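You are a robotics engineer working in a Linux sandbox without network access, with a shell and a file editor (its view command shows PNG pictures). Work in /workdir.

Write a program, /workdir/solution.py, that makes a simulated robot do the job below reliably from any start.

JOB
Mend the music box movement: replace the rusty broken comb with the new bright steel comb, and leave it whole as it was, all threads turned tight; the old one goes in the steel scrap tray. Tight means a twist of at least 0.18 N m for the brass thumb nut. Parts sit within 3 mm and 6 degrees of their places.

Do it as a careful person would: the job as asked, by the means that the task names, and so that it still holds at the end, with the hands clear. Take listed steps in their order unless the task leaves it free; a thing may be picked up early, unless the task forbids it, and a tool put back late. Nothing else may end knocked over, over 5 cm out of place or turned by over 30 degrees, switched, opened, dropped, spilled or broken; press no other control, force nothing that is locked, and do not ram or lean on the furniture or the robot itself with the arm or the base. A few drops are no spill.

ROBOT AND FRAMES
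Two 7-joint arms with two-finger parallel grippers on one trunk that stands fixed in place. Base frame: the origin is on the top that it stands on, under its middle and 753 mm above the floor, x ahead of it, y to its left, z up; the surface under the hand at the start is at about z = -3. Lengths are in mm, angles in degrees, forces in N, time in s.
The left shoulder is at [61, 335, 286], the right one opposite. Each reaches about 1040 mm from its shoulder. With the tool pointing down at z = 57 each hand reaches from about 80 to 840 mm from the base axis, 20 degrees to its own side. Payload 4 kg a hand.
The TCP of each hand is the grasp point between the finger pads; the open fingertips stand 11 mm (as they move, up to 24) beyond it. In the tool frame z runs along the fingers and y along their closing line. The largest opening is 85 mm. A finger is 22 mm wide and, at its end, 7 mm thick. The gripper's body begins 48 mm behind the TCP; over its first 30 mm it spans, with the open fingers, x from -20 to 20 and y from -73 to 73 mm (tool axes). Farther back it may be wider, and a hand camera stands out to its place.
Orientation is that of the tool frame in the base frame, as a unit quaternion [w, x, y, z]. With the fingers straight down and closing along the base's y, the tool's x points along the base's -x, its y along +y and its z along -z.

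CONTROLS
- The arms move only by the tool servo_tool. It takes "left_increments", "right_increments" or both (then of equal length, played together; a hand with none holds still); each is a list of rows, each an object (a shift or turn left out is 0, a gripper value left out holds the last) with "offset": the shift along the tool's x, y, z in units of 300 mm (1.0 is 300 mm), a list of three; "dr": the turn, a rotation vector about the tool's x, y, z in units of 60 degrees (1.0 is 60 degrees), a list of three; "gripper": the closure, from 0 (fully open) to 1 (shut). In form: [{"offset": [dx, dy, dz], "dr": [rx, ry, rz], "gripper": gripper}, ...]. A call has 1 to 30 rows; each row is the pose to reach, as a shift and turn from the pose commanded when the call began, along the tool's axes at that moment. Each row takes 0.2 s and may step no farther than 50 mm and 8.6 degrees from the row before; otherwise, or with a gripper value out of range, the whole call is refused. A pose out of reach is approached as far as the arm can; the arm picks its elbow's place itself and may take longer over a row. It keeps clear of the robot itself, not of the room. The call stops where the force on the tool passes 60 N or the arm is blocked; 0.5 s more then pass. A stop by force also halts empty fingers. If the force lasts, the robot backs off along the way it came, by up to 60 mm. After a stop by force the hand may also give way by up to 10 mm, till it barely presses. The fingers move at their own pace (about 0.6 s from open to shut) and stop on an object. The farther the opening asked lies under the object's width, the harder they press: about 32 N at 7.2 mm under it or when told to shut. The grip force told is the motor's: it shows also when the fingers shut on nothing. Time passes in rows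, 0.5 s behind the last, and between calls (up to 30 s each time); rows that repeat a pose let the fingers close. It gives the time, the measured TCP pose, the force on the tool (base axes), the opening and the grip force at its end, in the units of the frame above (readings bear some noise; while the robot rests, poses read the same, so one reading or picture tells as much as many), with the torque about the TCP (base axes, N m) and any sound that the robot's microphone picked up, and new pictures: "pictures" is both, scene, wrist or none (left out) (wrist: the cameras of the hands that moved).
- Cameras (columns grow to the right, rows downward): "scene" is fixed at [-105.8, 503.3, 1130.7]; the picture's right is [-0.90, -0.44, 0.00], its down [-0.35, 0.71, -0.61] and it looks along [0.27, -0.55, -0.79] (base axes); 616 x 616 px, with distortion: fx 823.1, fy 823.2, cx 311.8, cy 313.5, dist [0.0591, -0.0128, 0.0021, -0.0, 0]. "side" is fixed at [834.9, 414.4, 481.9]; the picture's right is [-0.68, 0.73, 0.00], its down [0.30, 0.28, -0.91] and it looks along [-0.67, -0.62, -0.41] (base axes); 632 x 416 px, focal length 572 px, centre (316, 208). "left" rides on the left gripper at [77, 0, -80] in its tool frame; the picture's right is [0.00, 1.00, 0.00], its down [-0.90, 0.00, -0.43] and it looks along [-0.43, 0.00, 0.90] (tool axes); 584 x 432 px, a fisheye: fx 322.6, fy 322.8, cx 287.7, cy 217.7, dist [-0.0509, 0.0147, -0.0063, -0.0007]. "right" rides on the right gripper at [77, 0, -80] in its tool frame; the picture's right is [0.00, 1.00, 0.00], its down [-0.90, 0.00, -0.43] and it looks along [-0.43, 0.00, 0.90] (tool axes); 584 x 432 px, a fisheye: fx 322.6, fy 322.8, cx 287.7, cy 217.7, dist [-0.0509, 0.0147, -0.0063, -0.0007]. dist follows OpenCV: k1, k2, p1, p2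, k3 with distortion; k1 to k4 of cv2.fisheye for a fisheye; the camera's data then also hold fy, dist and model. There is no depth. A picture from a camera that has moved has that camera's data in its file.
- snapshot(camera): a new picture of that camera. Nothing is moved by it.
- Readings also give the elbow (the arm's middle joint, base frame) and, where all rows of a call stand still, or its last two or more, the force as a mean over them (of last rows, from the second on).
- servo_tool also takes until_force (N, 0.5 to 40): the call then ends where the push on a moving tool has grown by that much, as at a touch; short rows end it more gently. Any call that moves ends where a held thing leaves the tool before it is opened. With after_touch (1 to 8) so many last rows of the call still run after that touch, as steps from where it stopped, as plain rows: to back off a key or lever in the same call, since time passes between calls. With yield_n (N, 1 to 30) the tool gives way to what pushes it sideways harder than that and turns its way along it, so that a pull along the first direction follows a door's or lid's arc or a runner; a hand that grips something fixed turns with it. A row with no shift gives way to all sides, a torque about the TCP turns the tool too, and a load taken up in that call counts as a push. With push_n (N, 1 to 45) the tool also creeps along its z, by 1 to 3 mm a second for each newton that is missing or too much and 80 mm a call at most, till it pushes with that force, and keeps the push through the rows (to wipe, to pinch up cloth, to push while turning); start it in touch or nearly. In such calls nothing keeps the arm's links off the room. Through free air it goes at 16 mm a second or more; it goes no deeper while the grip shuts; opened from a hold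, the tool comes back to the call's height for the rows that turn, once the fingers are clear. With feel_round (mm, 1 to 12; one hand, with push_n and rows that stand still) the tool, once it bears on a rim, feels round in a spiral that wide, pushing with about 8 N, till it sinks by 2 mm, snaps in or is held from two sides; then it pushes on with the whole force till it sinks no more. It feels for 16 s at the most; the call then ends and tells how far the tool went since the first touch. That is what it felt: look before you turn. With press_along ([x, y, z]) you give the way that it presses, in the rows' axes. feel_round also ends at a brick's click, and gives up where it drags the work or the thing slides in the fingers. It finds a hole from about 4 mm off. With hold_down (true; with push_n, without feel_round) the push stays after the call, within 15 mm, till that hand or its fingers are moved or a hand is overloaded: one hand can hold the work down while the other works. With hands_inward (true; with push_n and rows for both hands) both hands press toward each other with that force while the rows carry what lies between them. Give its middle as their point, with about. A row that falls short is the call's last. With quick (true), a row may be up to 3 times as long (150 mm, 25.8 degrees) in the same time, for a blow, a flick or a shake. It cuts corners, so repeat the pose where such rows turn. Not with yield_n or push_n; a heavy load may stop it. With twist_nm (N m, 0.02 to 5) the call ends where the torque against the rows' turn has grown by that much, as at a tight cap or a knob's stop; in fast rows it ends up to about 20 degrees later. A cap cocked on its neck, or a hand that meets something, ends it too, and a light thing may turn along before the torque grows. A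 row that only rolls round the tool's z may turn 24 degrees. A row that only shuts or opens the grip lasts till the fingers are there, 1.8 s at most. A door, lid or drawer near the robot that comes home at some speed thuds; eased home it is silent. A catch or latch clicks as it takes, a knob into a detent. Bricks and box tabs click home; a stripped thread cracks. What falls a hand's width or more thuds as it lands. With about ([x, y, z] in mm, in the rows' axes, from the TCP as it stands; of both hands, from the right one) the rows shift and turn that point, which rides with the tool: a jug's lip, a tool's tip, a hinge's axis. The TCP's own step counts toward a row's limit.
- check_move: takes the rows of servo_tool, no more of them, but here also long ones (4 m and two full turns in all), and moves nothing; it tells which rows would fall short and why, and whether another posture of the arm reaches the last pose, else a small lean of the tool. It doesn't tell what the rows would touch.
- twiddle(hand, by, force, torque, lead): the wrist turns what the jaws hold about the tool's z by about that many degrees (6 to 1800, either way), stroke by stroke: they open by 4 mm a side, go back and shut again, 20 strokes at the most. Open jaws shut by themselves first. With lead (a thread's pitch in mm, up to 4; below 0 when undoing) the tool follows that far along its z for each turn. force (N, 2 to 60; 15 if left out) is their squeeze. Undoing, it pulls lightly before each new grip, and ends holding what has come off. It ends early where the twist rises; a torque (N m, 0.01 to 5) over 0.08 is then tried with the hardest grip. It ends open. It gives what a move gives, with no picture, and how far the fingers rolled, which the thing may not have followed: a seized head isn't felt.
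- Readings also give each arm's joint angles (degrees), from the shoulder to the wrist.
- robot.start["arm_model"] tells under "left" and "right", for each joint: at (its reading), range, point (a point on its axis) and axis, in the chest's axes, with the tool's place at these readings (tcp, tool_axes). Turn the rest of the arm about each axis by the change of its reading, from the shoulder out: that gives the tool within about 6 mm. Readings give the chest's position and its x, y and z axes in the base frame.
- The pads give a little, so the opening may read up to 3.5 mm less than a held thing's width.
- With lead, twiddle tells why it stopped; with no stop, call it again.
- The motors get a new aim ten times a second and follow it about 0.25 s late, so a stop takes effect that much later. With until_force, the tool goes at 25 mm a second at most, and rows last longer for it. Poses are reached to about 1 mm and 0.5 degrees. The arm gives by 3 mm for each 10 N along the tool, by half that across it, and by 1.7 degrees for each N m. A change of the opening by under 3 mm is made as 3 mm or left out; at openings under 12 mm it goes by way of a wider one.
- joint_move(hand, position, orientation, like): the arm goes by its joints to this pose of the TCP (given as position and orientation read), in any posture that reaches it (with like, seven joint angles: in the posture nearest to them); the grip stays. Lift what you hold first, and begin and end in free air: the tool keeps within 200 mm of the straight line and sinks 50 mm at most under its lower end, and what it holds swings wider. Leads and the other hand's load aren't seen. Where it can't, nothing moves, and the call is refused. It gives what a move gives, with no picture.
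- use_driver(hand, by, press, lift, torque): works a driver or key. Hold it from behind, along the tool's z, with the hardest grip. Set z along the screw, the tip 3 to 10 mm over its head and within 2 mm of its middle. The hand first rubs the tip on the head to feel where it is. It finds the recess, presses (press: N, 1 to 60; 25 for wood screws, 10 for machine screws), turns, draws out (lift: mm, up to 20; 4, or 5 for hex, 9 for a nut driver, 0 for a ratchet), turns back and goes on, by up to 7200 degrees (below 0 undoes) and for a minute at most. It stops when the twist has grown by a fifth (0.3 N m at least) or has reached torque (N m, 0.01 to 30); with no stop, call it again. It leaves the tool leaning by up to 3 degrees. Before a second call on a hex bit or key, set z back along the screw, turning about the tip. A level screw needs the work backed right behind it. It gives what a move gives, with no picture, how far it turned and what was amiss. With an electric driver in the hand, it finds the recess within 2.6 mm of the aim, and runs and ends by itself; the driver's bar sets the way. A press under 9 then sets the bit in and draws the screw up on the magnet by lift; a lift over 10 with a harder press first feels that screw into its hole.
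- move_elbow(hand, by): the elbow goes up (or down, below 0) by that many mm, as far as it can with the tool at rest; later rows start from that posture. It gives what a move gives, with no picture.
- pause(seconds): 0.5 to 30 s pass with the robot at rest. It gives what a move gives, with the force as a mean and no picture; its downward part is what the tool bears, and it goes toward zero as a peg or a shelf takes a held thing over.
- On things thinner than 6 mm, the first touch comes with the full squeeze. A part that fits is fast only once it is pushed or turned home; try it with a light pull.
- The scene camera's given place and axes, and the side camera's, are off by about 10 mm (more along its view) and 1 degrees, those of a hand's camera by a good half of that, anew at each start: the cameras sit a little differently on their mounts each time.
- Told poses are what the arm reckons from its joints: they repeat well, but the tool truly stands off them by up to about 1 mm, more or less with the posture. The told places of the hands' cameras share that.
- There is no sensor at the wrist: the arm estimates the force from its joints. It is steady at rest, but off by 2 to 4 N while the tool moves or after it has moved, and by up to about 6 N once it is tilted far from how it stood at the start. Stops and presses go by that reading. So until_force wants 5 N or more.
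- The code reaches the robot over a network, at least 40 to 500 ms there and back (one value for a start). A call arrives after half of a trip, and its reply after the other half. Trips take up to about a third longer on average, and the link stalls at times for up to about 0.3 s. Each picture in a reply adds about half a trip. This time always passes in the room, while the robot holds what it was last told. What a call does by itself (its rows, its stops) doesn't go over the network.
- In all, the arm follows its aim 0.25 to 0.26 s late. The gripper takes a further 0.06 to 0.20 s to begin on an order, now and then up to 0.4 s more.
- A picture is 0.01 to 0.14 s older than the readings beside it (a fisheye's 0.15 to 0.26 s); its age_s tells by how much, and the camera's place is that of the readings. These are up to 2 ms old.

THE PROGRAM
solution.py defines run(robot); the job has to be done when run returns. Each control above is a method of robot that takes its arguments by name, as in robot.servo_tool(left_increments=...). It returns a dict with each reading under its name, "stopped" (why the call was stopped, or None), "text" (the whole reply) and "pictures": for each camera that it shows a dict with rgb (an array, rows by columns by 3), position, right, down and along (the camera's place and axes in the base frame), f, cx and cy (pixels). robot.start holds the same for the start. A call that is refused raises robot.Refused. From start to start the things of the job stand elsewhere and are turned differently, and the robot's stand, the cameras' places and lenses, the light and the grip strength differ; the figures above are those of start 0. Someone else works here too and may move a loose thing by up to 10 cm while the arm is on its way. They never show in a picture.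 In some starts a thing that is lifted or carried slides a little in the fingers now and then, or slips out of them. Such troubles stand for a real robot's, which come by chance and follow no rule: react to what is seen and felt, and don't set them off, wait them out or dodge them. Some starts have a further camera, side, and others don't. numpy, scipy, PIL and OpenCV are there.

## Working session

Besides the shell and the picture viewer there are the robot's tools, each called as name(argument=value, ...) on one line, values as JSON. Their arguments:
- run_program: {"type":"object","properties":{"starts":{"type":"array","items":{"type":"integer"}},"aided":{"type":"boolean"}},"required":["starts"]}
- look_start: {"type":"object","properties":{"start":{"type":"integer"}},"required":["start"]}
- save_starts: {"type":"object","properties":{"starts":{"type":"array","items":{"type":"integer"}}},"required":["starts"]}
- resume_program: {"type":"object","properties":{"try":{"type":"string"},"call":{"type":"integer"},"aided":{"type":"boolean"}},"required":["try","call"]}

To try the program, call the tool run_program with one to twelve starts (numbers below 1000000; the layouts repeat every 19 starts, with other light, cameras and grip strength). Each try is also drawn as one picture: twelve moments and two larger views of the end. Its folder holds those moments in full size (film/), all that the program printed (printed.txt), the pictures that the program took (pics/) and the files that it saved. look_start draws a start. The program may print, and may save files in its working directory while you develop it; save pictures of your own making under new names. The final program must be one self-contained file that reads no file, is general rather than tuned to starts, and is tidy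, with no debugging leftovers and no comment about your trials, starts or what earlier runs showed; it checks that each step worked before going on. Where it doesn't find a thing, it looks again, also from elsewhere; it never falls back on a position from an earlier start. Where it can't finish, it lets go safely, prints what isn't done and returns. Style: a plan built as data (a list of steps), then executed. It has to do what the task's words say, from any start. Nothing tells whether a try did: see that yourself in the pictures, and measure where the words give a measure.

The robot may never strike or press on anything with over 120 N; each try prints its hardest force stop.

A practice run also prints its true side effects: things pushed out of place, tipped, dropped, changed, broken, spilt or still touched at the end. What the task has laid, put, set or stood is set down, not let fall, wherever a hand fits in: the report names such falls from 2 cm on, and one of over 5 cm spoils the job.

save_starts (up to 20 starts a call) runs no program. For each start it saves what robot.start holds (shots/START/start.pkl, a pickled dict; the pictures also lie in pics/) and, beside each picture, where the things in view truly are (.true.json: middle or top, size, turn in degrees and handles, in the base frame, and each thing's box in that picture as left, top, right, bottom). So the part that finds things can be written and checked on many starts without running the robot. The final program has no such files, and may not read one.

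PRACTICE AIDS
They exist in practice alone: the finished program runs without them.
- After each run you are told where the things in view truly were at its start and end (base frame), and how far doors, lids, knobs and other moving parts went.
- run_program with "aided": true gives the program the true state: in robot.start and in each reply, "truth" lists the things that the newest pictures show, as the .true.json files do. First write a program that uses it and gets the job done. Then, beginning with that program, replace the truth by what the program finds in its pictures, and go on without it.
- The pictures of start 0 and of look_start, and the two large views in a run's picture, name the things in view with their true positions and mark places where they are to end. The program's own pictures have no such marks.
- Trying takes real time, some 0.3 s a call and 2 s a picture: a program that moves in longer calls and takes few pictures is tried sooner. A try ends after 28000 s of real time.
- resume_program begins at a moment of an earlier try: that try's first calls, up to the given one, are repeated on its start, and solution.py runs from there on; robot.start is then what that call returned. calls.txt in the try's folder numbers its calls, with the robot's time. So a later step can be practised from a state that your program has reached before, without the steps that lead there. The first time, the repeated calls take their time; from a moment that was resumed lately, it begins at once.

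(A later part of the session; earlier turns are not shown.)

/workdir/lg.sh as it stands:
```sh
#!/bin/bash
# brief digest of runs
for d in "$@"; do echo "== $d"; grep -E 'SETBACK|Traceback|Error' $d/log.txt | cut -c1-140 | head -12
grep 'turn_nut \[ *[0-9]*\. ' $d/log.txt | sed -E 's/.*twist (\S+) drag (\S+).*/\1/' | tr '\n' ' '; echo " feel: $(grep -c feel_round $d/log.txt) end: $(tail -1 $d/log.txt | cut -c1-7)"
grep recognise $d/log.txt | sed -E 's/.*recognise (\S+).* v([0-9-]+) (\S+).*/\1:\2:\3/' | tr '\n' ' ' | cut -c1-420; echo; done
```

```bash
cd /workdir && cat src/f_job.py
```

```text
# ---------------------------------------------------------------- handling

PLAY = 12       # how much wider than a part the fingers open
NUT_GRIP = 29   # height of the TCP over the nut's underside while the nut is turned
STROKE = 175
TIGHT = 0.24    # twist (N m) to which the nut is turned


class Handler(Bench):
    """Takes parts, carries them and puts them down."""

    def free_spots(self, part):
        """Free places on the board and their drawbacks, the best first."""
        spots = []
        for x, y in product(range(-70, 71, 20), range(-240, 241, 20)):
            spot = self.board.pose @ pose((x, y, 0))
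            room = self.room(raised(spot, 5)[:3, 3], part, self.board)
            if room > 35 and apart(spot, pose(self.arm.shoulder)) > 300:
                spots.append((spot, 0.1 * apart(spot, self.movement.pose) + max(60 - room, 0)))
        return sorted(spots, key=itemgetter(1))

    def ways_to_lie(self, part, spots, tilts):
        """Poses of the part on the spots, tipped about a grip's closing line, and their drawbacks."""
        return [(part.resting(spot, about_z(yaw) @ about_y(tilt) @ about_z(-turn)), drawback + 2.5 * abs(tilt))
                for (spot, drawback), yaw, tilt in product(spots, range(0, 360, 30), tilts)
                for turn, _, _ in part.grips[:None if tilt else 1]]

    def easiest(self, part, goals, most_tilt):
        """The best hold, width and goal for which the hand is free both to take and to put."""
        arm, held = self.arm, part is self.arm.load
        holds, widths, drawbacks = (arm.hold[None], [arm.width], 0) if held else part.grasps()

        def free(tool, width):
            return all(self.room(placed(tool, hand_skin(round(opening))), part) > 0.7
                       for opening in (width, width + PLAY + 2))

        takes = part.pose @ inv(holds)
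        free_to_take = lru_cache(maxsize=None)(lambda k: held or free(takes[k], widths[k]))
        drawbacks = drawbacks + arm.strain(takes)
        usable = np.flatnonzero(np.isfinite(drawbacks))
        tools, choices = inv(holds[usable]), []
        for n, (goal, drawback) in enumerate(goals):
            puts = goal @ tools
            costs = drawback + drawbacks[usable] + arm.strain(puts)
            good = np.isfinite(costs) & (tilt_of(puts @ DOWN) < most_tilt)
            choices += [(cost, k, n) for cost, k in zip(costs[good], usable[good])]
        choices = ((k, goals[n][0], goals[n][0] @ inv(holds[k])) for _, k, n in sorted(choices) if free_to_take(k))
        choices = (choice for choice in islice(choices, 3000) if free(choice[2], widths[choice[0]]))
        for k, goal, put in islice(choices, 40):
            if arm.reaches([takes[k], raised(put, 60), put]):
                return holds[k], widths[k], goal
        return None

    def choose(self, part, goals, most_tilt):
        """Like easiest; failing that, a way to put the part down so that it lies better."""
        choice = self.easiest(part, goals, most_tilt)
        for tilts in ((0, -15, 15, -28, 28), (-90, 90, -105, 105), (180,)):
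            choice = choice or self.easiest(part, self.ways_to_lie(part, self.free_spots(part)[:12:2], tilts), 90)
        if not choice:
            raise Setback(f"the hand finds no way to take the {part.name}")
        return choice

    def take(self, part, hold, width):
        arm, on_stud = self.arm, self.on_stud(part)
        self.travel(part.pose @ inv(hold) @ pose((0, 0, -30)), width + PLAY)
        if on_stud:
            self.track(self.movement, [arm.look()])
        else:
            score, found = best_fit(part, [part.pose], [arm.look()], self.things(part), NUDGE)
            if score < 0.35:
                raise Setback(f"the {part.name} is not where it was")
            part.pose = found
        target = part.pose @ inv(hold)
        arm.settle(target @ pose((0, 0, -18)))
        arm.touch(target, step=3)
        short = (inv(arm.pose) @ target)[:3, 3]
        if norm(short) < 4:
            arm.grip(0)
        if abs(arm.opening - width) > 4:
            arm.grip(width + PLAY)
            part.lost = True
            raise Setback(f"the fingers missed the {part.name}")
        arm.load, arm.hold, arm.width = part, pose(short * (1, 0, 1)) @ hold, width
        if on_stud:
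            self.draw_off()

    def comes_along(self, height, views):
        """Whether the movement looks lifted by its stud rather than standing on the board."""
        def borne_out(rise, tilt):
            seeming = copy(self.movement)
            seeming.pose = raised(seeming.pose, rise) @ about_y(tilt)
            fit(seeming, views, [self.arm.load], FLAT, (5, 3, 2))
            return likeness(seeming, seeming.pose, views, [self.arm.load])

        standing = borne_out(0, 0)
        return standing < 0.68 and any(borne_out(height, share * height) > standing for share in (0, 0.3, 0.6))

    def draw_off(self):
        """Lifts the load off the stud and sees that the movement does not come along."""
        arm, part, start = self.arm, self.arm.load, self.arm.aim
        for height in (10, max(self.floor + STUD_TOP + 8 - part.pose[2, 3], 12)):
            arm.move(raised(start, height), step=3)
            if self.comes_along(height, [arm.look()]):
                arm.touch(start)
                self.release()
                raise Stuck(f"the {part.name} does not come off the stud")

    def carry(self, goal):
        """Brings the load over the goal, keeping it low over whatever lies on the way."""
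        arm = self.arm
        way = [self.lowest(tool, 10) for tool in (arm.aim, *arm.path([goal @ inv(arm.hold)], 12, 8))]
        heights = maximum_filter1d([tool[2, 3] for tool in way], 3)
        arm.move(*(raised(tool, z - tool[2, 3]) for tool, z in zip(way, heights)), step=15)

    def check_hold(self, view):
        """Measures how the load sits in the fingers, where it may have slid."""
        arm, part = self.arm, self.arm.load
        slid = [arm.pose @ pose((x, 0, z)) @ swung(arm.hold, (0, pitch, 0))
                for x, z, pitch in product((-3, -1.5, 0, 1.5, 3), range(-4, 9, 2), range(-12, 13, 4))]
        score, found = best_fit(part, slid, [view], [], IN_HAND)
        if score > 0.5:
            arm.hold, part.pose = inv(arm.pose) @ found, found

    def release(self):
        self.arm.load = None
        self.arm.grip(self.arm.width + PLAY)

    def set_down(self, goal):
        arm = self.arm
        if apart(goal, self.tray.pose) < 40:
            self.track(self.tray, [arm.look()])
        if not arm.touch(raised(goal @ inv(arm.hold), -15)):
            raise Setback(f"nothing bears the {arm.load.name}")
        self.release()

    def slip_on(self, goal):
        """Lowers the load over the stud till it rests at the height of the goal."""
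        arm, part, local = self.arm, self.arm.load, inv(self.movement.pose) @ goal
        view = arm.look()
        self.check_hold(view)
        self.track(self.movement, [view])
        goal = self.movement.pose @ local
        arm.settle(raised(goal, self.floor + STUD_TOP + 3 - goal[2, 3]) @ inv(arm.hold))
        for tries in range(4):
            if tries:
                arm.servo([arm.aim] * 3, push_n=6, feel_round=3, press_along=(-arm.aim[2, :3]).tolist())
            touched = arm.touch(raised(arm.aim, goal[2, 3] - 6 - part.pose[2, 3]), step=2)
            if touched and part.pose[2, 3] < goal[2, 3] + 3:
                self.release()
                part.pose = goal
                return
        raise Setback(f"the {part.name} does not go over the stud")

    def shift(self, part, arrived, goals, most_tilt=90):
        """Moves the part, by way of free spots if need be, till it is found to have arrived."""
        for _ in range(5):
            if part is not self.arm.load:
                if part.lost or not self.on_stud(part):
                    self.locate(part)
                if arrived():
                    return
            hold, width, goal = self.choose(part, goals(), most_tilt)
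            if part is not self.arm.load:
                self.take(part, hold, width)
            self.carry(goal)
            (self.slip_on if apart(goal, self.movement.pose) < 20 else self.set_down)(goal)
        raise Setback(f"the {part.name} does not come to lie where it should")

    def turned_up(self):
        """By how many degrees the nut is off its seat."""
        nut = self.parts["nut"]
        return 360 * np.clip((nut.pose[2, 3] - self.floor - nut.seat) / THREAD_LEAD, 0, THREAD_TURNS)

    def reach_round_nut(self):
        """Brings the open fingers down on both sides of the nut on the stud."""
        nut = self.parts["nut"]
        self.use(self.right)
        self.travel(self.arm.above(raised(nut.pose, 60)), NUT_WIDTH + PLAY)
        self.track(self.movement, [self.arm.look()])
        if self.arm.touch(self.arm.above(raised(nut.pose, NUT_GRIP)), step=3):
            raise Setback("the fingers do not get round the nut")

    def turn_nut(self, angle, press=0):
        """One stroke, clockwise above 0; with press (mm) it grips hard and bears down.

        Gives the twist that the nut held against the hard grip, and how far the movement turned along.
        """
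        arm, nut, yaw = self.arm, self.parts["nut"], yaw_of(self.movement.pose)
        wound = wrap(yaw_of(arm.aim @ DOWN) - arm.easy_yaw(arm.aim))
        if abs(wound - angle) > 90:
            arm.roll(wound - np.copysign(STROKE / 2, angle))
        arm.grip(0 if press else NUT_WIDTH - 4)
        if abs(arm.opening - NUT_WIDTH) > 3:
            raise Setback("the fingers missed the nut")
        sink = 0 if press else THREAD_LEAD * angle / 360
        nut.pose = raised(nut.pose, -sink)
        if press:
            arm.move(raised(arm.aim, -press))
        arm.roll(angle, sink, step=3 if press else 20)
        twist = arm.twist() if press else 0
        arm.grip(NUT_WIDTH + PLAY)
        if press:
            twist -= arm.twist()
            arm.move(raised(arm.aim, press - THREAD_LEAD * angle / 360))
        self.track(self.movement, [arm.look()])
        return twist, np.sign(angle) * wrap(yaw - yaw_of(self.movement.pose))


# ---------------------------------------------------------------- the job

class Job(Handler):
    """The steps of the plan. Each may be begun again after a setback."""

    def clear_the_view(self):
        for arm in (self.left, self.right):
            x, y, z = arm.aim[:3, 3]
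            arm.move(tool_at((x, y, max(z, 330)), 0), tool_at((330, 0.8 * y, 340), 0))
        self.left.unwind(parked(self.left))
        self.right.unwind(tool_at((270, -90, 300), 0))

    def survey(self):
        """Finds the movement, feels the height of its nut, and finds the board and the tray."""
        arm, movement, nut = self.arm, self.movement, self.parts["nut"]
        views = [self.overview()]
        for thing in (self.board, movement):
            self.find_large(thing, views[0], 0, UPRIGHT)
        self.calibrate(views, UPRIGHT)
        on_nut = movement.pose @ tool_at((0, 0, nut.seat + nut.height + tip_reach(0)), 180)
        arm.grip(0)
        arm.move(raised(on_nut, 9))
        if not arm.touch(raised(on_nut, -9), step=1) or arm.pose[2, 3] > on_nut[2, 3] + 6:
            raise Setback("the nut is not felt where it was seen")
        movement.pose = raised(movement.pose, arm.pose[2, 3] - on_nut[2, 3])
        self.rise()
        fit(movement, views, [], FLAT, (10, 6, 3, 2), arm.mount)
        whole = copy(movement)
        whole.edges = np.vstack([movement.edges, disc(13.5, (0, nut.seat + nut.height)).rim(True, 1)])
        fit(whole, views, [], FLAT, (3, 2), arm.mount)
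        self.home = movement.pose = whole.pose
        for thing in (self.board, self.tray):
            self.find_large(thing, views[0], self.floor)
        for part in self.parts.values():
            part.pose = raised(movement.pose, part.seat)
        spare = self.parts["new comb"]
        spare.lost = True
        self.fixtures = make_fixtures(self.board)
        score, found = self.recognise(spare, views)
        spare.pose = found if score > 0.4 else self.board.pose @ pose((-50, 180, 0))

    def find(self, name):
        self.locate(self.parts[name])

    def loosen_nut(self):
        """Breaks the nut free, bearing down the harder the more the movement turns along."""
        self.reach_round_nut()
        for press in (1.5, 3, 4.5):
            dragged = self.turn_nut(-25, press)[1]
            if dragged < 6:
                dragged += self.turn_nut(-35, press)[1]
            if dragged < 6:
                return
            self.turn_nut(dragged, 0.1)
        raise Setback("the movement turns along with the nut")

    def unscrew_nut(self):
        """Turns the nut up to the end of its thread and lifts it off."""
        arm, nut = self.right, self.parts["nut"]
        if nut.lost or nut is arm.load:
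            return
        self.reach_round_nut()
        to_go = 360 * THREAD_TURNS - self.turned_up() + 70
        strokes = int(to_go / STROKE) + 1
        for _ in range(strokes):
            if self.turn_nut(-to_go / strokes)[1] > 6:
                break
        nut.pose = raised(self.movement.pose, nut.seat + THREAD_LENGTH)
        arm.grip(0)
        arm.load, arm.hold, arm.width = nut, inv(arm.pose) @ nut.pose, NUT_WIDTH
        self.draw_off()

    def lay_aside(self, name):
        part = self.parts[name]
        self.shift(part, lambda: placed(part.pose, part.edges[:, 0])[:, 2].min() < self.floor + 8,
                   lambda: self.ways_to_lie(part, self.free_spots(part)[:4], (0,)))

    def scrap(self, name):
        part = self.parts[name]

        def in_tray():
            points = placed(inv(self.tray.pose) @ part.pose, part.edges[:, 0])
            return (abs(points).max(0) < (50, 55, 22)).all()

        def goals():
            if part is not self.arm.load:
                self.use_arm_for(part.pose, self.tray.pose)
                self.travel(self.arm.above(raised(self.tray.pose, CLEAR)))
                self.track(self.tray, [self.arm.look()])
            return self.ways_to_lie(part, [(raised(self.tray.pose, 4), 0)], (0, 180))

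        self.shift(part, in_tray, goals)

    def put_on(self, name):
        part = self.parts[name]
        rest = part.seat + THREAD_LENGTH * part.round

        def goals():
            return [(raised(self.movement.pose, rest) @ twin, drawback) for twin, drawback in part.twins]

        def in_place():
            return self.on_stud(part) and any(
                abs(goal[2, 3] - part.pose[2, 3]) < 3 and tilt_of(inv(goal) @ part.pose) < 6
                and (part.round or abs(yaw_of(inv(goal) @ part.pose)) < 6) for goal, _ in goals())

        self.shift(part, in_place, goals, most_tilt=10)

    def run_nut_down(self):
        """Turns the nut down with a light grip till it is near its seat."""
        self.reach_round_nut()
        while self.turned_up() > 65:
            if self.turn_nut(min(STROKE, self.turned_up() - 45))[1] > 6:
                break

    def tighten_nut(self):
        """Turns on by small steps till the nut holds the twist."""
        self.reach_round_nut()
        twist = dragged = 0
        for _ in range(60):
            twist, slid = self.turn_nut(6 if twist > 0.14 else 14, 1.5 + np.clip(dragged, 0, 6) / 3)
            dragged += slid
            if twist > TIGHT:
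                return
            if dragged > 10:
                break
        raise Setback("the nut does not get tight")

    def straighten(self):
        """Slides the movement back by its clamp bar if the work has dragged it off its place."""
        arm, movement, bar = self.right, self.movement, self.parts["bar"]
        width = bar.grips[0][1]
        on_bar = tool_at((0, 0, bar.seat + 2 + tip_reach(width)), 180)
        self.use(arm)
        for _ in range(3):
            self.travel(movement.pose @ raised(on_bar, 45), width + PLAY)
            self.track(movement, [arm.look()])
            if apart(movement.pose, self.home) < 15 and abs(yaw_of(inv(self.home) @ movement.pose)) < 10:
                return
            arm.touch(movement.pose @ on_bar, step=3)
            arm.grip(0)
            arm.glide([self.home @ on_bar], step=3, until_force=20)
            arm.grip(width + PLAY)
        raise Setback("the movement does not go back to its place")

    def withdraw(self):
        """Puts down what is still held, and takes the hand away."""
        if self.arm.load:
            with suppress(Setback):
                goal = self.choose(self.arm.load, [], 90)[2]
                self.carry(goal)
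            with suppress(Setback):
                self.arm.touch(raised(self.arm.aim, self.floor - self.arm.aim[2, 3]), step=2)
            self.release()
        if self.movement.pose is not None:
            self.park()

    def recover(self):
        """Gets the hand out of the work, and finds the large things anew if they have shifted."""
        if not self.fixtures:
            return
        arm = self.arm
        if not arm.load:
            arm.grip(arm.opening + 6)
        self.rise()
        if self.adrift:
            view = self.overview()
            with self.stack_following():
                self.find_large(self.movement, view, self.floor)
            self.find_large(self.tray, view, self.floor)
            self.adrift = False

    def carry_out(self, action, *arguments):
        """Does a step, beginning again after setbacks, and tells whether it worked."""
        for attempt in range(7):
            try:
                if attempt:
                    self.recover()
                action(self, *arguments)
                return True
            except (Setback, self.arm.robot.Refused) as setback:
                print(f"Setback: {setback}")
        return False


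PLAN = [
    ("clear the view", Job.clear_the_view),
    ("find the movement and the tray", Job.survey),
    ("find the new comb", Job.find, "new comb"),
    ("loosen the thumb nut", Job.loosen_nut),
    ("unscrew the thumb nut", Job.unscrew_nut),
    ("lay the thumb nut aside", Job.lay_aside, "nut"),
    ("lay the clamp bar aside", Job.lay_aside, "bar"),
    ("put the old comb in the scrap tray", Job.scrap, "old comb"),
    ("fit the new comb", Job.put_on, "new comb"),
    ("fit the clamp bar", Job.put_on, "bar"),
    ("put the thumb nut on", Job.put_on, "nut"),
    ("run the thumb nut down", Job.run_nut_down),
    ("tighten the thumb nut", Job.tighten_nut),
    ("leave the movement in its place", Job.straighten),
]


def run(robot):
    job = Job(robot)
    for index, (_, *step) in enumerate(PLAN):
        if not job.carry_out(*step):
            print("Not done:", "; ".join(task for task, *_ in PLAN[index:]))
            break
    else:
        print("The comb is replaced and the nut is tight.")
    job.carry_out(Job.withdraw)
```

```bash
cd /workdir && cat src/c_see.py; cat dbg.py; cat ed.py; cat build.py; cat tr.py; cat dev.py
```

```text
# ---------------------------------------------------------------- pictures

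def sample(image, pixels):
    """The image's values at (column, row) places of any shape; 0 outside."""
    flat = pixels.reshape(-1, 1, 2).astype(np.float32)
    values = [cv2.remap(image, flat[k:k + 30000], None, cv2.INTER_LINEAR)
              for k in range(0, len(flat), 30000)]
    return np.concatenate(values or [np.zeros(0)]).reshape(pixels.shape[:-1] + image.shape[2:])


def edge_field(tone, blur):
    """Per pixel, how clearly an edge runs there, as a vector at twice the angle of its normal."""
    gx, gy = (cv2.Sobel(tone, -1, *order, scale=1 / 8) for order in ((1, 0), (0, 1)))
    xx, xy, yy = (cv2.GaussianBlur(g.sum(2), (0, 0), blur) for g in (gx * gx, gx * gy, gy * gy))
    return np.dstack([xx - yy, 2 * xy]) / (xx + yy + 0.04 ** 2)[..., None]


def doubled(normals):
    x, y = normals[..., 0], normals[..., 1]
    return np.stack([x * x - y * y, 2 * x * y], -1)


def dark_spots(grey):
    """The round dark spots on even ground in a picture: rows of column, row."""
    sizes, layers = np.array((1.5, 2.2, 3.2, 4.6)), []
    for size in sizes:
        smooth = cv2.GaussianBlur(grey, (0, 0), size)
        xx, xy, yy = (cv2.Sobel(smooth, -1, *order, scale=size ** 2 / 4)
                      for order in ((2, 0), (1, 1), (0, 2)))
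        layers.append((xx + yy) / 2 - np.hypot((xx - yy) / 2, xy))
    depth = cv2.GaussianBlur(np.max(layers, 0), (0, 0), 1)
    peaks = (depth == cv2.dilate(depth, np.ones((7, 7)))) & (depth > 0.03)
    spots = np.argwhere(peaks)[:, ::-1].astype(float)
    for step in np.eye(2):
        before, here, after = (sample(depth, spots + k * step) for k in (-1, 0, 1))
        spots += np.outer(np.clip((after - before) / (4 * here - 2 * (before + after) + 1e-9), -1, 1), step)
    radii = 2 * sizes[np.argmax(layers, 0)[peaks]] + 1
    ring = sample(grey, spots[:, None] + radii[:, None, None] * disc(1, (0, 0), sides=12).corners[:, :2])
    rise = ring - sample(grey, spots)[:, None]
    return spots[rise.min(1) > np.maximum(0.15, 0.45 * rise.max(1))]


class Mount:
    """How a hand camera truly sits against the place that the robot tells."""

    def __init__(self):
        self.pose = np.eye(4)


class View:
    """A picture of a hand camera."""

    def __init__(self, picture, mount, hand):
        self.mount, self.hand = mount, hand
        self.told = np.eye(4)
        self.told[:3] = np.transpose([picture[k] for k in ("right", "down", "along", "position")])
        self.focal = np.array([picture["f"], picture["fy"]])
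        self.centre = np.array([picture["cx"], picture["cy"]])
        self.angles = np.linspace(0, 1.4, 400)
        self.radii = self.angles * np.polyval([*picture["dist"][::-1], 1], self.angles ** 2)
        self.rgb = cv2.GaussianBlur(np.float32(picture["rgb"]), (0, 0), 0.7)
        self.tone = np.log(self.rgb + 40)
        self.field = edge_field(self.tone, 1.0)
        self.spots = dark_spots(np.log(self.rgb.max(2) + 20))
        free = np.ones(self.rgb.shape[:2], np.uint8)
        free[tuple(np.clip(self.spots[:, ::-1].round(), 0, np.array(free.shape) - 1).astype(int).T)] = 0
        self.near_spot = np.exp(-(cv2.distanceTransform(free, cv2.DIST_L2, 3) / 3) ** 2)

    @property
    def pose(self):
        return self.told @ self.mount.pose

    @property
    def eye(self):
        return self.pose[:3, 3]

    def project(self, points):
        local = placed(inv(self.pose), points)
        angle = np.arctan2(norm(local[..., :2], axis=-1, keepdims=True), local[..., 2:])
        return self.centre + self.focal * unit(local[..., :2]) * np.interp(angle, self.angles, self.radii)

    def rays(self, pixels):
        flat = (pixels - self.centre) / self.focal
        angle = np.interp(norm(flat, axis=1, keepdims=True), self.radii, self.angles)
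        return turned(self.pose, np.c_[unit(flat) * np.sin(angle), np.cos(angle)])

    def frames(self, pixels):
        inside = (pixels > 4) & (pixels < np.array(self.rgb.shape[1::-1]) - 5)
        return inside.all(-1) & (norm((pixels - self.centre) / self.focal, axis=-1) < 1)

    def sees(self, points, others):
        """Which points lie in the picture with neither the hand nor the other things before them."""
        hidden = [thing.hides(points, self.eye, -0.7) for thing in others]
        return self.frames(self.project(points)) & ~np.any([self.hand.hides(points, self.eye, 1), *hidden], 0)

    def outline(self, thing, poses):
        """The thing's edge points at these poses: places, pixels, normals, and which face the eye."""
        points, tangents, first, second = thing.edges.transpose(1, 0, 2)
        toward = placed(inv(poses), self.eye) - points
        a, b = (toward * first).sum(-1) > 0, (toward * second).sum(-1) > 0
        facing = (a ^ b) | (a & b & ((first * second).sum(-1) < 0.5))
        places = placed(poses, points)
        pixels = self.project(places)
        along = unit(self.project(places + turned(poses, tangents)) - pixels)
        return places, pixels, along[..., ::-1] * (-1, 1), facing

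    def holes(self, thing, poses):
        """The places of the thing's holes at these poses, and which face the eye."""
        points, normals = thing.holes.transpose(1, 0, 2)
        return placed(poses, points), (unit(placed(inv(poses), self.eye) - points) * normals).sum(-1) > 0.3

    def match(self, thing, others, reach):
        """Ties points of the thing to edges and spots within reach (px): view, points, pixels, ways."""
        places, pixels, normals, facing = self.outline(thing, thing.pose)
        seen = facing & self.sees(places, [thing, *others])
        steps = np.arange(-reach - 1, reach + 1.01, 0.25)
        across = sample(self.rgb, pixels[:, None] + steps[:, None] * normals[:, None])
        change = across[:, :-8] - across[:, 8:]
        slope = thing.contrast * change[..., 1] if thing.contrast else norm(change, axis=2)
        best = slope.argmax(1)
        seen &= (slope.max(1) > 10) & (best > 0) & (best < slope.shape[1] - 1)
        ties = list(zip(thing.edges[seen, 0], (pixels + normals * steps[best + 4, None])[seen], normals[seen]))
        places, facing = self.holes(thing, thing.pose)
        for k in np.flatnonzero(facing & self.sees(places, others)) if len(self.spots) else ():
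            away = norm(self.spots - self.project(places[k]), axis=1)
            if away.min() < reach + 1:
                ties += [(thing.holes[k, 0], self.spots[away.argmin()], way) for way in np.eye(2)] * 8
        return [(self, *map(np.array, zip(*ties)))] if ties else []


FLAT = (30, 30, 0, 0, 0, 20)        # how far a pose may give: shifts (mm), turns (degrees)
UPRIGHT = (30, 30, 30, 0, 0, 20)
FREE = (10, 10, 10, 10, 10, 10)
NUDGE = (1, 1, 0, 0, 0, 1)
IN_HAND = (1, 1, 1, 0.5, 0.5, 0.5)
MOUNTED = (6, 6, 10, 0.6, 0.6, 0.6)


def fit(thing, views, others, give, reaches, mount=None, ties=None):
    """Adjusts the thing's pose, and the camera's mount if given, to the pictures.

    Each round ties the thing to what lies within its reach; the first takes the ties given, if any.
    """
    bodies = [thing, mount] if mount else [thing]
    scale = np.array([give, MOUNTED][:len(bodies)], float)
    starts = [body.pose for body in bodies]
    x = np.zeros(scale.size)

    def misses(x):
        for body, start, (shift, turn) in zip(bodies, starts, (x * scale.ravel()).reshape(-1, 2, 3)):
            body.pose = start @ pose(shift, turn)
        return np.concatenate([((view.project(placed(thing.pose, points)) - pixels) * ways).sum(1)
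                               for view, points, pixels, ways in ties] or [np.zeros(0)])

    for reach in reaches:
        ties = ties or [tie for view in views for tie in view.match(thing, others, reach)]
        for _ in range(3):
            miss = misses(x)
            slopes = np.transpose([(misses(x + d) - miss) / 1e-3 for d in np.eye(len(x)) * 1e-3])
            weighted = slopes.T / (1 + (miss / (0.3 * reach)) ** 2)
            x = x - np.linalg.solve(weighted @ slopes + np.eye(len(x)), weighted @ miss + x)
        misses(x)
        ties = None


def likeness(thing, poses, views, others=None):
    """How well the pictures bear out the thing at each pose, from about 0 to 1.

    With others, there is one pose, and what they or the thing itself hide does not count.
    """
    found, due = np.zeros((2, 2) + poses.shape[:-2])
    for view in views:
        places, pixels, normals, facing = view.outline(thing, poses)
        facing &= view.frames(pixels) if others is None else view.sees(places, [thing, *others])
        found[0] += ((sample(view.field, pixels) * doubled(normals)).sum(-1) * facing).sum(-1)
        due[0] += facing.sum(-1)
        places, facing = view.holes(thing, poses)
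        pixels = view.project(places)
        facing &= view.frames(pixels) if others is None else view.sees(places, others)
        found[1] += (sample(view.near_spot, pixels) * facing).sum(-1)
        due[1] += facing.sum(-1)
    return (found[0] + 6 * found[1]) / np.maximum(due[0] + 6 * due[1], 20)


def sweep(thing, view, floor, board=None):
    """Sets a large upright thing where its rim and colour best fit the picture, seen as from above."""
    cell, half = 2.0, 240
    grid = (np.indices((2 * half, 2 * half))[::-1].transpose(1, 2, 0) - half) * cell + view.eye[:2]
    places = np.dstack([grid, np.full(grid.shape[:2], floor + thing.edges[0, 0, 2])])
    tone = sample(view.tone, view.project(places))
    tinted = np.exp(-(norm(tone[..., :2] - tone[..., 1:] - np.float32(thing.tint), axis=2) / 0.3) ** 2)
    layers = np.dstack([edge_field(tone, 1.3), tinted])
    allowed = abs(placed(inv(board.pose), places)[..., 0]) < 110 if board else 1
    size = int(norm(thing.edges[:, 0, :2], axis=1).max() / cell) + 5
    tries = []
    for yaw in np.arange(-90, 90, 180 / size):
        points, _, _, outward = turned(about_z(yaw), thing.edges).transpose(1, 0, 2)
        on, within, without = (tuple(((points + step * outward)[:, 1::-1] / cell + size).round().astype(int).T)
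                               for step in (0, -6, 6))
        stamp = np.zeros((2 * size + 1, 2 * size + 1, 3), np.float32)
        stamp[..., :2][on] = doubled(outward)
        stamp[..., 2][within], stamp[..., 2][without] = 2, -2
        score = allowed * sum(cv2.filter2D(layers[..., k], -1, stamp[..., k]) for k in range(3))
        tries.append((score.max(), yaw, *grid.reshape(-1, 2)[score.argmax()]))
    _, yaw, x, y = max(tries)
    thing.pose = pose((x, y, floor), (0, 0, yaw))


def find_holes(views, floor):
    """The places where dark spots of two pictures meet, at the height of things on the bench."""
    found = [np.zeros((0, 3))]
    for one, two in combinations(views, 2):
        a, b, base = one.rays(one.spots), two.rays(two.spots), two.eye - one.eye
        cos = a @ b.T
        near = ((a @ base)[:, None] - cos * (b @ base)) / (1 - cos ** 2 + 1e-9)
        p = one.eye + near[..., None] * a[:, None]
        q = two.eye + (near * cos - b @ base)[..., None] * b
        meet = (norm(p - q, axis=2) < 1.5) & (cos < 0.99) & (abs(p[..., 2] - floor - 42) < 50) & (near < 330)
        found.append((p + q)[meet] / 2)
    return np.vstack(found)


def poses_on_holes(part, holes):
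    """Every pose that puts the holes of one of the part's faces on holes that were found."""
    if part.round:
        turns = [about_z(yaw) @ about_y(tilt) for tilt in range(0, 181, 15)
                 for yaw in np.arange(0, 360, 15 / max(np.sin(np.radians(tilt)), 0.01))]
        frames = [pose(hole) for hole in holes]
    else:
        turns = [about_y(roll) for roll in range(0, 360, 8)]
        frames = []
        for i, k in np.argwhere(abs(norm(holes[:, None] - holes, axis=2) - 2 * DOWEL_Y) < 1.5):
            middle, y = (holes[i] + holes[k]) / 2, unit(holes[i] - holes[k])
            known = any(norm(F[:3, 3] - middle) < 1 and F[:3, 1] @ y > 0.997 for F in frames)
            if not known and norm(holes - middle, axis=1).min() < 1.5:
                x = unit(np.cross(y, (0, 0, 1)))
                frames.append(pose(middle))
                frames[-1][:3, :3] = np.c_[x, y, np.cross(x, y)]
    on_face = np.array([turn @ pose((0, 0, -z)) for turn in turns for z in (0, part.height)])
    on_face = on_face[on_face[:, 2, 2] * np.resize((-1, 1), len(on_face)) > -0.2]
    return (np.reshape(frames, (-1, 1, 4, 4)) @ on_face).reshape(-1, 4, 4)


def colour_fits(part, views, others):
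    """Whether the faces round the part's holes are as warm or cool in colour as they should be."""
    ring = np.array([(x, y, 0) for x in (-4.5, 4.5) for y in (-4.5, 4.5)])
    colours = [np.zeros((0, 3))]
    for view in views:
        holes = part.holes[view.holes(part, part.pose)[1], 0]
        places = placed(part.pose, (holes[:, None] + ring).reshape(-1, 3))
        colours.append(sample(view.rgb, view.project(places[view.sees(places, others)])))
    red, _, blue = np.vstack(colours).T
    warmth = (red - blue) / (red + blue + 1)
    return len(warmth) < 3 or part.warmth[0] <= np.median(warmth) <= part.warmth[1]


def best_fit(part, poses, views, others, give=FREE):
    """Fits the part from the likeliest of the poses; gives the best likeness and its pose."""
    if not len(poses):
        return 0, None
    poses, before, fits = np.array(poses), part.pose, [(0, None)]
    rough = np.concatenate([likeness(part, poses[k:k + 500], views) for k in range(0, len(poses), 500)])
    while len(fits) < 9 and rough.max() > -1:
        part.pose = poses[rough.argmax()]
        rough[(norm((poses - part.pose)[:, :3, 3], axis=1) < 4) & (norm((poses - part.pose)[:, :3, :3], axis=(1, 2)) < 0.6)] = -1
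        fit(part, views, others, give, (4, 2.5, 1.5))
        fits.append((likeness(part, part.pose, views, others) * colour_fits(part, views, others), part.pose))
    part.pose = before
    return max(fits, key=itemgetter(0))



# ================================================================ practice logging (not in the final file)
import pickle as _pk, time as _tm, traceback as _tb
np.set_printoptions(suppress=True, precision=1, linewidth=200)
_LOG = open('log.txt', 'w'); _S = {'t': 0, 'n': 0, 'tr': {}, 'job': None, 'calls': 0}
_N = {'nut':'brass thumb nut','bar':'black clamp bar','old comb':'rusty broken comb','new comb':'bright steel comb','movement':'music box movement','tray':'steel scrap tray','board':'red project board'}
def _log(*a): print('%6.1f' % _S['t'], *a, file=_LOG, flush=True)
def _err(thing, T=None):
    T = thing.pose if T is None else T
    if T is None: return 'None'
    c = placed(T, {'nut':(0,0,7.5),'bar':(0,0,4.5),'movement':(30,0,37),'tray':(0,0,9),'board':(0,0,-4)}.get(thing.name,(13.5,0,5.5)))[0]
    s = '%s at%s y%.0f t%.0f' % (thing.name, c, yaw_of(T), tilt_of(T)); t = _S['tr'].get(_N[thing.name])
    if t: s += ' ERR%s y%.0f (t%s)' % (c - t['centre'], wrap(yaw_of(T) - t['yaw'] - 90), t.get('tilt'))
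    return s
class _R:
    def __init__(s, r): s.r = r; s.start = r.start; s.Refused = r.Refused
    def __getattr__(s, name):
        def f(**kw):
            _S['calls'] += 1
            r = getattr(s.r, name)(**kw); _S['t'] = r.get('time_s', _S['t'])
            for t in r.get('truth') or []:
                if 'centre' in t: _S['tr'][t['name']] = t
            side = kw.get('hand') or kw.get('camera') or ('left' if 'left_increments' in kw else 'right')
            ex = ' | '.join(l for l in r['text'].split('\n') if not l.startswith(('time_s','left_','right_','chest','left joints','right joints')) and 'stops so far' not in l and 'as much as' not in l)
            if name == 'snapshot':
                a = getattr(_S['job'], side); _S['n'] += 1; p = dict(r['pictures'][side]); p['rgb'] = cv2.imencode('.png', p['rgb'])[1]; j = _S['job']
                _pk.dump({'pic': p, 'truth': list(_S['tr'].values()), 'p': a.pose[:3,3], 'R': a.pose[:3,:3], 'w': a.opening, 'side': side, 'mount': a.mount.pose, 'poses': {t.name: t.pose for t in (j.movement, j.board, j.tray, *j.parts.values())}, 'lost': [q.name for q in j.parts.values() if q.lost], 'hold': a.hold, 'load': a.load and a.load.name}, open('v%03d.pkl' % _S['n'], 'wb'))
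                _log('   . look', _S['n'])
            elif name == 'check_move': _log('   . check', ex[:200])
            elif name == 'pause': _S.setdefault('tz', []).append(r['right_ft_torque'][2])
            else:
                q = r[side+'_orientation']; T = pose(r[side+'_position'], Rotation.from_quat(q[1:]+q[:1]).as_rotvec(degrees=True))
                _log('   .', side[0], '#%d' % _S['calls'], T[:3,3], 'y%.0f t%.0f' % (yaw_of(T@DOWN), tilt_of(T@DOWN)), 'F', np.array(r[side+'_contact_force']), 'w', r[side+'_gripper_width'], 'J', np.round(r[side+'_joint angles']).astype(int), *[k for k in kw if k in ('until_force','feel_round','like')], ex[:160])
            return r
        return f
def _wrap(cls, name, after=None, before=None):
    f = getattr(cls, name)
    def g(self, *a, **k):
        if before: _log(name, before(self, *a))
        t0 = _tm.process_time()
        try: r = f(self, *a, **k)
        except Setback as e:
            if not getattr(e, 'seen', 0): e.seen = 1; _log('SETBACK in', name, e)
            raise
        if after: _log(name, after(self, r, *a), '(%.0fs)' % (_tm.process_time() - t0))
        return r
    setattr(cls, name, g)
def _hold(h): return '%s p%.1f' % (h[:3,3], np.degrees(np.arctan2(h[0,2], -h[2,2])))
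_wrap(Job, 'carry_out', None, lambda s, f, *a: '==== %s %s #%d' % (f.__name__, a, _S['calls']))
_wrap(Job, 'track', lambda s, r, t, v: '%s L%.2f' % (_err(t), likeness(t, t.pose, v, s.things(t))))
_wrap(Job, 'find_large', lambda s, r, t, v, *a: '%s L%.2f' % (_err(t), likeness(t, t.pose, [v], [])))
_wrap(Job, 'calibrate', lambda s, r, v, g: '%s L%.2f mount %s %s' % (_err(s.movement), likeness(s.movement, s.movement.pose, v, []), s.arm.mount.pose[:3,3], turn_of(s.arm.mount.pose)))
_wrap(Job, 'recognise', lambda s, r, p, v, *a: '%s v%d-%d %.2f %s' % (p.name, _S['n']-len(v)+1, _S['n'], r[0], r[1] is not None and _err(p, r[1])))
_wrap(Job, 'choose', lambda s, r, p, *a: '%s hold %s w%d goal %s t%.0f' % (p.name, _hold(r[0]), r[1], (inv(s.movement.pose) @ r[2])[:3,3], tilt_of(r[2])))
_wrap(Job, 'check_hold', lambda s, r, v: 'v%d %s %s L%.2f' % (_S['n'], _hold(s.arm.hold), _err(s.arm.load), likeness(s.arm.load, s.arm.load.pose, [v], [])), lambda s, v: _hold(s.arm.hold) + ' ' + _err(s.arm.load))
_wrap(Job, 'turn_nut', lambda s, r, *a: '%s twist %.3f drag %.1f %s nut %s mv %s' % (np.array(a), *r, _S.pop('tz', ''), *[(_S['tr'].get(_N[n]) or {}).get('yaw') for n in ('nut', 'movement')]))
_wrap(Job, 'release', None, lambda s: s.arm.load and '%s h%.1f' % (_err(s.arm.load), s.arm.load.pose[2,3] - s.floor))
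for _n in ('take', 'carry', 'slip_on', 'set_down', 'draw_off', 'locate', 'shift', 'reach_round_nut', 'recover'): _wrap(Job, _n)
_init = Job.__init__
def _i(self, robot): _S['job'] = self; _init(self, robot)
Job.__init__ = _i
_run = run
def run(robot):
    try: _run(_R(robot))
    except Exception: _log(_tb.format_exc()); raise
def sub(f,a,b):
    f='/workdir/src/'+{'a':'a_geo','b':'b_shapes','c':'c_see','d':'d_arm','e':'e_bench','f':'f_job'}[f]+'.py'
    s=open(f).read(); assert s.count(a)==1,(f,a,s.count(a)); open(f,'w').write(s.replace(a,b))
def swap(f,start,end,b):
    f='/workdir/src/'+{'a':'a_geo','b':'b_shapes','c':'c_see','d':'d_arm','e':'e_bench','f':'f_job'}[f]+'.py'
    s=open(f).read(); assert s.count(start)==1,(start,s.count(start)); i=s.index(start); j=s.index(end,i+len(start)) if end else len(s); open(f,'w').write(s[:i]+b+s[j:])
import glob,sys
s=''.join(open(f).read() for f in sorted(glob.glob('/workdir/src/*.py')))
for f in sys.argv[1:]: s+=open(f).read()
open('/workdir/solution.py','w').write(s); compile(s,'solution.py','exec'); print(len(s.split('\n')),'lines')
import pickle,sys,numpy as np
d=sys.argv[1]
for i in range(int(sys.argv[2]),int(sys.argv[3])+1):
    D=pickle.load(open(f'{d}/v{i:03d}.pkl','rb')); T={t['name']:t for t in D['truth']}
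    print(i,D['p'].round(1),D['w'],' '.join('%s%s/%g/%s'%(n.split()[0],[int(v) for v in T[n]['centre']],T[n]['yaw'],T[n].get('tilt')) for n in ('music box movement','brass thumb nut','black clamp bar')))
# scratch helpers for offline work on recorded pictures
import glob,pickle,numpy as np,cv2
from mont import mont
np.set_printoptions(suppress=True,precision=2,linewidth=200)
exec(''.join(open(f).read() for f in sorted(glob.glob('/workdir/src/*.py'))))
NAMES={'nut':'brass thumb nut','bar':'black clamp bar','old comb':'rusty broken comb','new comb':'bright steel comb','movement':'music box movement','tray':'steel scrap tray','board':'red project board'}
def load(f,mounts=None):
    d=pickle.load(open(f,'rb'))
    if d['pic']['rgb'].ndim<3: d['pic']['rgb']=cv2.imdecode(d['pic']['rgb'],1)
    if mounts is None: mounts={d['side']:Mount()}; mounts[d['side']].pose=d['mount']
    T=np.eye(4); T[:3,:3]=d['R']; T[:3,3]=d['p']
    v=View(d['pic'],mounts[d.get('side','right')],Thing('hand',hand_solids(d.get('w',85)),at=T)); v.tr={t['name']:t for t in d['truth'] if 'centre' in t}; v.tool=T; v.f=f; v.d=d; return v
def truepose(v,name):
    t=v.tr[NAMES[name]]; off={'nut':(0,0,-7.5),'bar':(0,0,-4.5),'movement':(-30,0,-37),'tray':(0,0,-9),'board':(0,0,4)}.get(name,(-13.5,0,-5.5))
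    return pose(t['centre'],(0,0,t['yaw']+90))@pose(off)
def err(T,T0): return np.r_[(T-T0)[:3,3],turn_of(inv(T0)@T)].round(1)
def draw(v,things,others=(),k=2,crop=None):
    im=cv2.resize(np.uint8(v.rgb[:,:,::-1]),None,fx=k,fy=k,interpolation=cv2.INTER_CUBIC); pt=lambda u:tuple(((u+.5)*k-.5).round().astype(int).tolist())
    for t in things:
        pl,px,n,f=v.outline(t,t.pose); f&=v.sees(pl,[t]+[o for o in others if o is not t])
        for u in px[f]: cv2.circle(im,pt(u),1,(255,60,0),-1)
    for u in v.spots: cv2.drawMarker(im,pt(u),(0,255,0),0,5)
    if crop:
        c=np.clip(pt(v.project(things[0].pose[:3,3])[0]),crop,np.array(im.shape[1::-1])-crop); im=im[c[1]-crop:c[1]+crop,c[0]-crop:c[0]+crop]
    return im
RUNS=['runs/010_start2']+sorted(glob.glob('runs/011_*'))
```

```bash
cd /workdir && ./lg.sh runs/013_start3 runs/013_start7 runs/013_start0 runs/013_start1
```

```text
== runs/013_start3
 332.8 SETBACK in take the right arm did not get through
 334.6 SETBACK in recover the right arm did not get through
 336.4 SETBACK in recover the right arm did not get through
 338.2 SETBACK in recover the right arm did not get through
 340.4 SETBACK in recover the right arm did not get through
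 342.0 SETBACK in recover the right arm did not get through
 343.6 SETBACK in recover the right arm did not get through
 346.1 SETBACK in recover the right arm did not get through
 347.7 SETBACK in recover the right arm did not get through
 349.3 SETBACK in recover the right arm did not get through
 350.9 SETBACK in recover the right arm did not get through
 352.5 SETBACK in recover the right arm did not get through
 feel: 0 end:  354.1 
new:1-4:0.00 new:5-6:0.76 new:7-8:0.76 nut:28-29:0.84 bar:33-34:0.85 old:43-44:0.68 new:45-46:0.78 

== runs/013_start7
 431.8 SETBACK in turn_nut the fingers missed the nut
 443.0 SETBACK in turn_nut the fingers missed the nut
 454.6 SETBACK in turn_nut the fingers missed the nut
 465.8 SETBACK in turn_nut the fingers missed the nut
 477.1 SETBACK in turn_nut the fingers missed the nut
 488.6 SETBACK in turn_nut the fingers missed the nut
 499.8 SETBACK in turn_nut the fingers missed the nut
 feel: 1 end:  506.2 
new:1-4:0.80 new:5-6:0.76 nut:26-27:0.85 bar:31-32:0.86 old:41-42:0.72 new:43-44:0.76 bar:47-48:0.85 nut:51-52:0.77 nut:53-54:0.85 

== runs/013_start0
 307.4 SETBACK in draw_off the old comb slipped out of the fingers
 374.1 SETBACK in take the fingers missed the new comb
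0.113 0.327  feel: 2 end:  653.3 
new:1-4:0.80 new:5-6:0.81 nut:26-27:0.82 bar:31-32:0.85 old:38-39:0.61 old:38-40:0.62 old:46-47:0.69 new:48-49:0.82 new:51-52:0.89 new:53-54:0.84 bar:57-58:0.86 nut:61-62:0.83 

== runs/013_start1
0.060 0.153 0.143 0.213 0.140 0.100 -0.043 0.230 0.210 0.183 0.153 0.020 0.143 0.210 0.193 0.137 0.047 -0.063 0.223 0.027 0.003 0.147 0.213 0.213 0.260  feel: 3 end:  991.1 
new:1-4:0.74 new:5-6:0.69 nut:26-27:0.85 bar:31-32:0.86 old:41-42:0.71 new:43-44:0.70 bar:47-48:0.87 nut:51-52:0.85 
```

```bash
cd /workdir && awk '$1>318 && $1<337' runs/013_start3/log.txt | cut -c1-260 | head -40
```

```text
 319.9    . r #194 [ 300.9 -119.6  300.1] y-90 t1 F [ 0.  -2.1 -0.2] w 84.9 J [-25  20 -85 103  20  76  25] 
 323.9    . r #195 [274.2 -12.1 222.6] y-93 t0 F [ 2.  -1.7 -0.6] w 84.9 J [ 31  19 -33 104  12  61  18] like 
 326.2    . r #196 [193.5 222.4 111.9] y-114 t0 F [-0.2 -0.1  0.4] w 84.9 J [ 65  47 -22  75  18  61 -22] 
 326.2    . look 45
 328.4    . r #198 [193.9 221.8 111.7] y-163 t0 F [ 0.5 -0.5 -0.3] w 84.9 J [ 71  46  -9  76   7  59 -65] 
 328.4    . look 46
 328.4 recognise new comb v45-46 0.78 new comb at[195.  235.    8.7] y77 t16 ERR[2.  0.  1.7] y1 (t16) (0s)
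 328.4    . check every row is in reach
 328.4 choose new comb hold [ 0.  -0.  24.1] p0.0 w52 goal [ 0. -0. 40.] t0 (0s)
 330.0    . r #201 [193.6 221.9 128.5] y-163 t0 F [-0.7 -2.2 -1.8] w 84.9 J [ 71  44  -9  75   7  61 -64] 
 332.8    . r #202 [179.1 223.8 110.6] y-104 t15 F [-1.  -1.6 -0.7] w 63.9 J [ 78  47 -14  77  29  62 -27] right hand out of reach, approached as far as the arm can: row 11 (row 11: the arm would meet the other arm; short by 18.0 mm and 1.0 degrees)
 332.8 SETBACK in take the right arm did not get through
 333.8    . r #203 [179.1 223.7 110.5] y-104 t15 F [-0.9 -1.7 -0.7] w 69.9 J [ 78  47 -14  77  29  62 -27] 
 334.6    . r #204 [179.1 223.7 110.5] y-104 t15 F [-0.8 -1.6 -0.6] w 69.9 J [ 78  47 -14  77  29  62 -27] right hand out of reach, approached as far as the arm can: row 1 (row 1: the arm would meet the other arm; short by 15.0 mm and 0.0 degrees)
 334.6 SETBACK in recover the right arm did not get through
 335.6    . r #205 [179.1 223.7 110.4] y-104 t15 F [-0.9 -1.6 -0.7] w 75.9 J [ 78  47 -14  77  29  62 -27] 
 336.4    . r #206 [179.2 223.7 110.4] y-104 t15 F [-0.9 -1.6 -0.7] w 75.9 J [ 78  47 -14  77  29  62 -27] right hand out of reach, approached as far as the arm can: row 1 (row 1: the arm would meet the other arm; short by 15.0 mm and 0.0 degrees)
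 336.4 SETBACK in recover the right arm did not get through
```

```bash
cd /workdir && awk '$1>375 && $1<432' runs/013_start7/log.txt | cut -c1-230 | head -70
```

```text
 376.1    . r #226 [205.4  59.  107.8] y-26 t0 F [ 0.3 -0.5 -0.5] w 49.9 J [ 41  37 -43 108  34  48  53] 
 377.8    . r #227 [190.3   4.3 111.8] y-11 t0 F [0.1 0.  0.3] w 49.9 J [ 34  33 -49 118  36  45  64] 
 377.8    . look 50
 377.8 check_hold [ 0.   0.  24.6] p0.0 bar at[190.4   4.3  91.7] y-11 t0 ERR[ 1.4  0.3 -0.3] y-1 (t0)
 377.8 check_hold v50 [-2.5 -0.3 25.9] p3.6 bar at[192.6   3.7  90.4] y-11 t4 ERR[ 3.6 -0.3 -1.6] y-1 (t0) L0.79 (0s)
 377.8 track movement at[219.8  -1.1  39.3] y-11 t0 ERR[ 0.8 -0.1  1.3] y-1 (t0) L0.92 (0s)
 378.9    . r #229 [189.4   5.  106.3] y-11 t3 F [0.4 0.3 1.1] w 49.9 J [ 31  35 -50 118  34  44  68] 
 380.6    . r #230 [189.1   4.7  99.7] y-11 t3 F [-0.1  0.4  2.2] w 49.9 J [ 31  36 -50 118  35  43  67] until_force 
 387.7    . r #231 [191.4   3.6  76.7] y-11 t3 F [-0.1  0.5  1.2] w 49.9 J [ 33  38 -46 120  39  39  65] feel_round the right tool went since the first touch: [2.3, -1.2, -22.8] | stopped in row 3 (right hand): it sank and bears a
 388.9    . r #232 [191.3   3.6  76.6] y-11 t3 F [-0.1  0.8  0.6] w 49.9 J [ 33  38 -46 120  39  39  65] until_force 
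 388.9 release bar at[192.3   3.3  55.1] y-10 t0 ERR[ 3.3  0.3 -1.9] y-0 (t3) h48.3
 390.1    . r #233 [191.2   3.6  76.6] y-11 t3 F [-0.1  0.5  0.3] w 62.0 J [ 33  38 -46 120  39  39  65] 
 390.1 carry_out ==== put_on ('nut',) #233
 391.4    . r #234 [192.1   2.9 128.3] y-11 t3 F [ 0.4 -0.1  1.2] w 62.0 J [ 27  33 -54 117  32  47  70] 
 394.0    . r #235 [251.4 154.1  68.4] y-61 t0 F [-0.1 -0.2  0.3] w 85.0 J [ 51  48 -30  88  28  51  28] 
 394.0    . look 51
 396.5    . r #237 [252.1 155.   68.9] y-121 t0 F [-0.3  0.3 -1. ] w 85.0 J [ 60  45 -14  89  14  48 -21] 
 396.5    . look 52
 396.5 recognise nut v51-52 0.77 nut at[184.6 133.6  16.9] y-90 t0 ERR[7.6 7.6 7.9] y166 (t0) (0s)
 398.4    . r #239 [251.5 154.4 128.4] y-121 t0 F [-0.2  1.   0.4] w 85.0 J [ 59  40 -16  86  12  56 -19] 
 401.3    . r #240 [184.2 133.4  74. ] y-55 t0 F [0.9 0.8 1.7] w 85.0 J [ 56  43 -31  97  29  47  26] 
 401.3    . look 53
 403.7    . r #242 [184.6 133.6  74.9] y-115 t0 F [0.3 0.  0. ] w 85.0 J [ 65  40 -15  97  14  44 -21] 
 403.7    . look 54
 403.7 recognise nut v53-54 0.85 nut at[177.5 126.3   9.7] y-90 t0 ERR[0.5 0.3 0.7] y166 (t0) (0s)
 403.7    . check every row is in reach
 403.7 choose nut hold [-0.   0.  25.1] p-0.0 w26 goal [ 0.  0. 66.] t0 (0s)
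 405.6    . r #245 [185.2 133.8 128.3] y-115 t0 F [-0.3 -1.   0.8] w 85.0 J [ 64  35 -16  94  12  52 -20] 
 407.4    . r #246 [177.3 125.6  57. ] y-90 t0 F [-1.5  1.5 -0.2] w 38.2 J [ 63  42 -20 100  20  42  -3] 
 407.4    . look 55
 408.7    . r #248 [176.7 125.6  44.9] y-90 t0 F [-0.4  1.9  1.5] w 38.2 J [ 63  43 -19 100  21  40  -4] 
 409.5    . r #249 [177.6 126.4  46.2] y-90 t0 F [-0.7  1.8  1.8] w 38.2 J [ 63  43 -19 100  21  40  -3] 
 410.3    . r #250 [176.6 126.9  44.9] y-90 t0 F [-0.8  1.3  1.7] w 38.2 J [ 63  43 -19 100  21  40  -4] 
 412.2    . r #251 [176.3 126.   27.3] y-90 t0 F [-1.3  0.4  2. ] w 38.2 J [ 64  45 -18 101  22  38  -4] until_force 
 413.6    . r #252 [176.4 126.   27.5] y-90 t0 F [-1.   0.4  2.1] w 25.0 J [ 64  45 -18 101  22  38  -4] 
 417.6    . r #253 [189.9   2.8 111.7] y-101 t0 F [-0.2  1.1  0.4] w 25.0 J [ 52  25 -21 119  14  38  -4] 
 417.6    . look 56
 417.6 check_hold [ 0.1  0.  25.1] p0.0 nut at[189.9   3.   94.1] y-101 t0 ERR[ 0.9 -0.   1.1] y156 (t1)
 417.6 check_hold v56 [-2.5 -0.  30.8] p-4.0 nut at[189.2  -0.1  88.4] y-101 t4 ERR[ 0.2 -3.1 -4.6] y156 (t1) L0.67 (0s)
 417.6 track movement at[219.6  -0.6  39.3] y-11 t0 ERR[0.6 0.4 1.3] y-1 (t0) L0.86 (0s)
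 418.7    . r #255 [190.9   9.1 110.4] y-101 t4 F [-0.2  0.5  0.7] w 25.0 J [ 54  28 -21 114  14  45  -4] 
 419.5    . r #256 [190.1   8.6 109.5] y-101 t4 F [-0.2  0.   0.3] w 25.0 J [ 54  28 -21 114  15  44  -5] 
 420.3    . r #257 [191.6  10.1 109.6] y-101 t4 F [-0.3 -0.1  0.1] w 25.0 J [ 54  28 -21 114  15  44  -5] 
 422.5    . r #258 [191.4  10.  100.9] y-100 t4 F [-0.1 -0.1  1.3] w 25.0 J [ 54  29 -20 114  15  43  -5] until_force 
 422.5 release nut at[190.6   5.4  77.8] y-100 t0 ERR[-0.4 -3.6 -5.2] y157 (t4) h68.0
 423.6    . r #259 [191.5  10.  100.9] y-100 t4 F [0.2 0.1 0.7] w 37.8 J [ 54  29 -20 114  15  43  -5] 
 423.6 carry_out ==== run_nut_down () #259
 424.6    . r #260 [191.2  10.9 127.8] y-100 t4 F [-0.4  0.   1.2] w 37.8 J [ 54  26 -22 113  14  47  -3] 
 425.8    . r #261 [190.    4.8 128. ] y-91 t0 F [-0.4  0.7 -0.1] w 37.8 J [ 49  24 -25 117  15  42   6] 
 425.8    . look 57
 425.8 track movement at[219.7  -0.8  39.3] y-11 t0 ERR[0.7 0.2 1.3] y-1 (t0) L0.84 (0s)
 428.9    . r #263 [190.4   5.2  97.2] y-91 t0 F [-0.3  1.   0.4] w 37.8 J [ 51  28 -23 119  17  36   3] until_force 
 430.6    . r #264 [191.1   4.9  97.1] y-3 t0 F [0.2 0.1 0.6] w 37.8 J [ 28  42 -61 118  49  50  59] 
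 431.8    . r #265 [190.7   5.   97.3] y-3 t0 F [0.2 0.  0.9] w 21.4 J [ 28  42 -61 118  49  50  60] 
 431.8 SETBACK in turn_nut the fingers missed the nut
```

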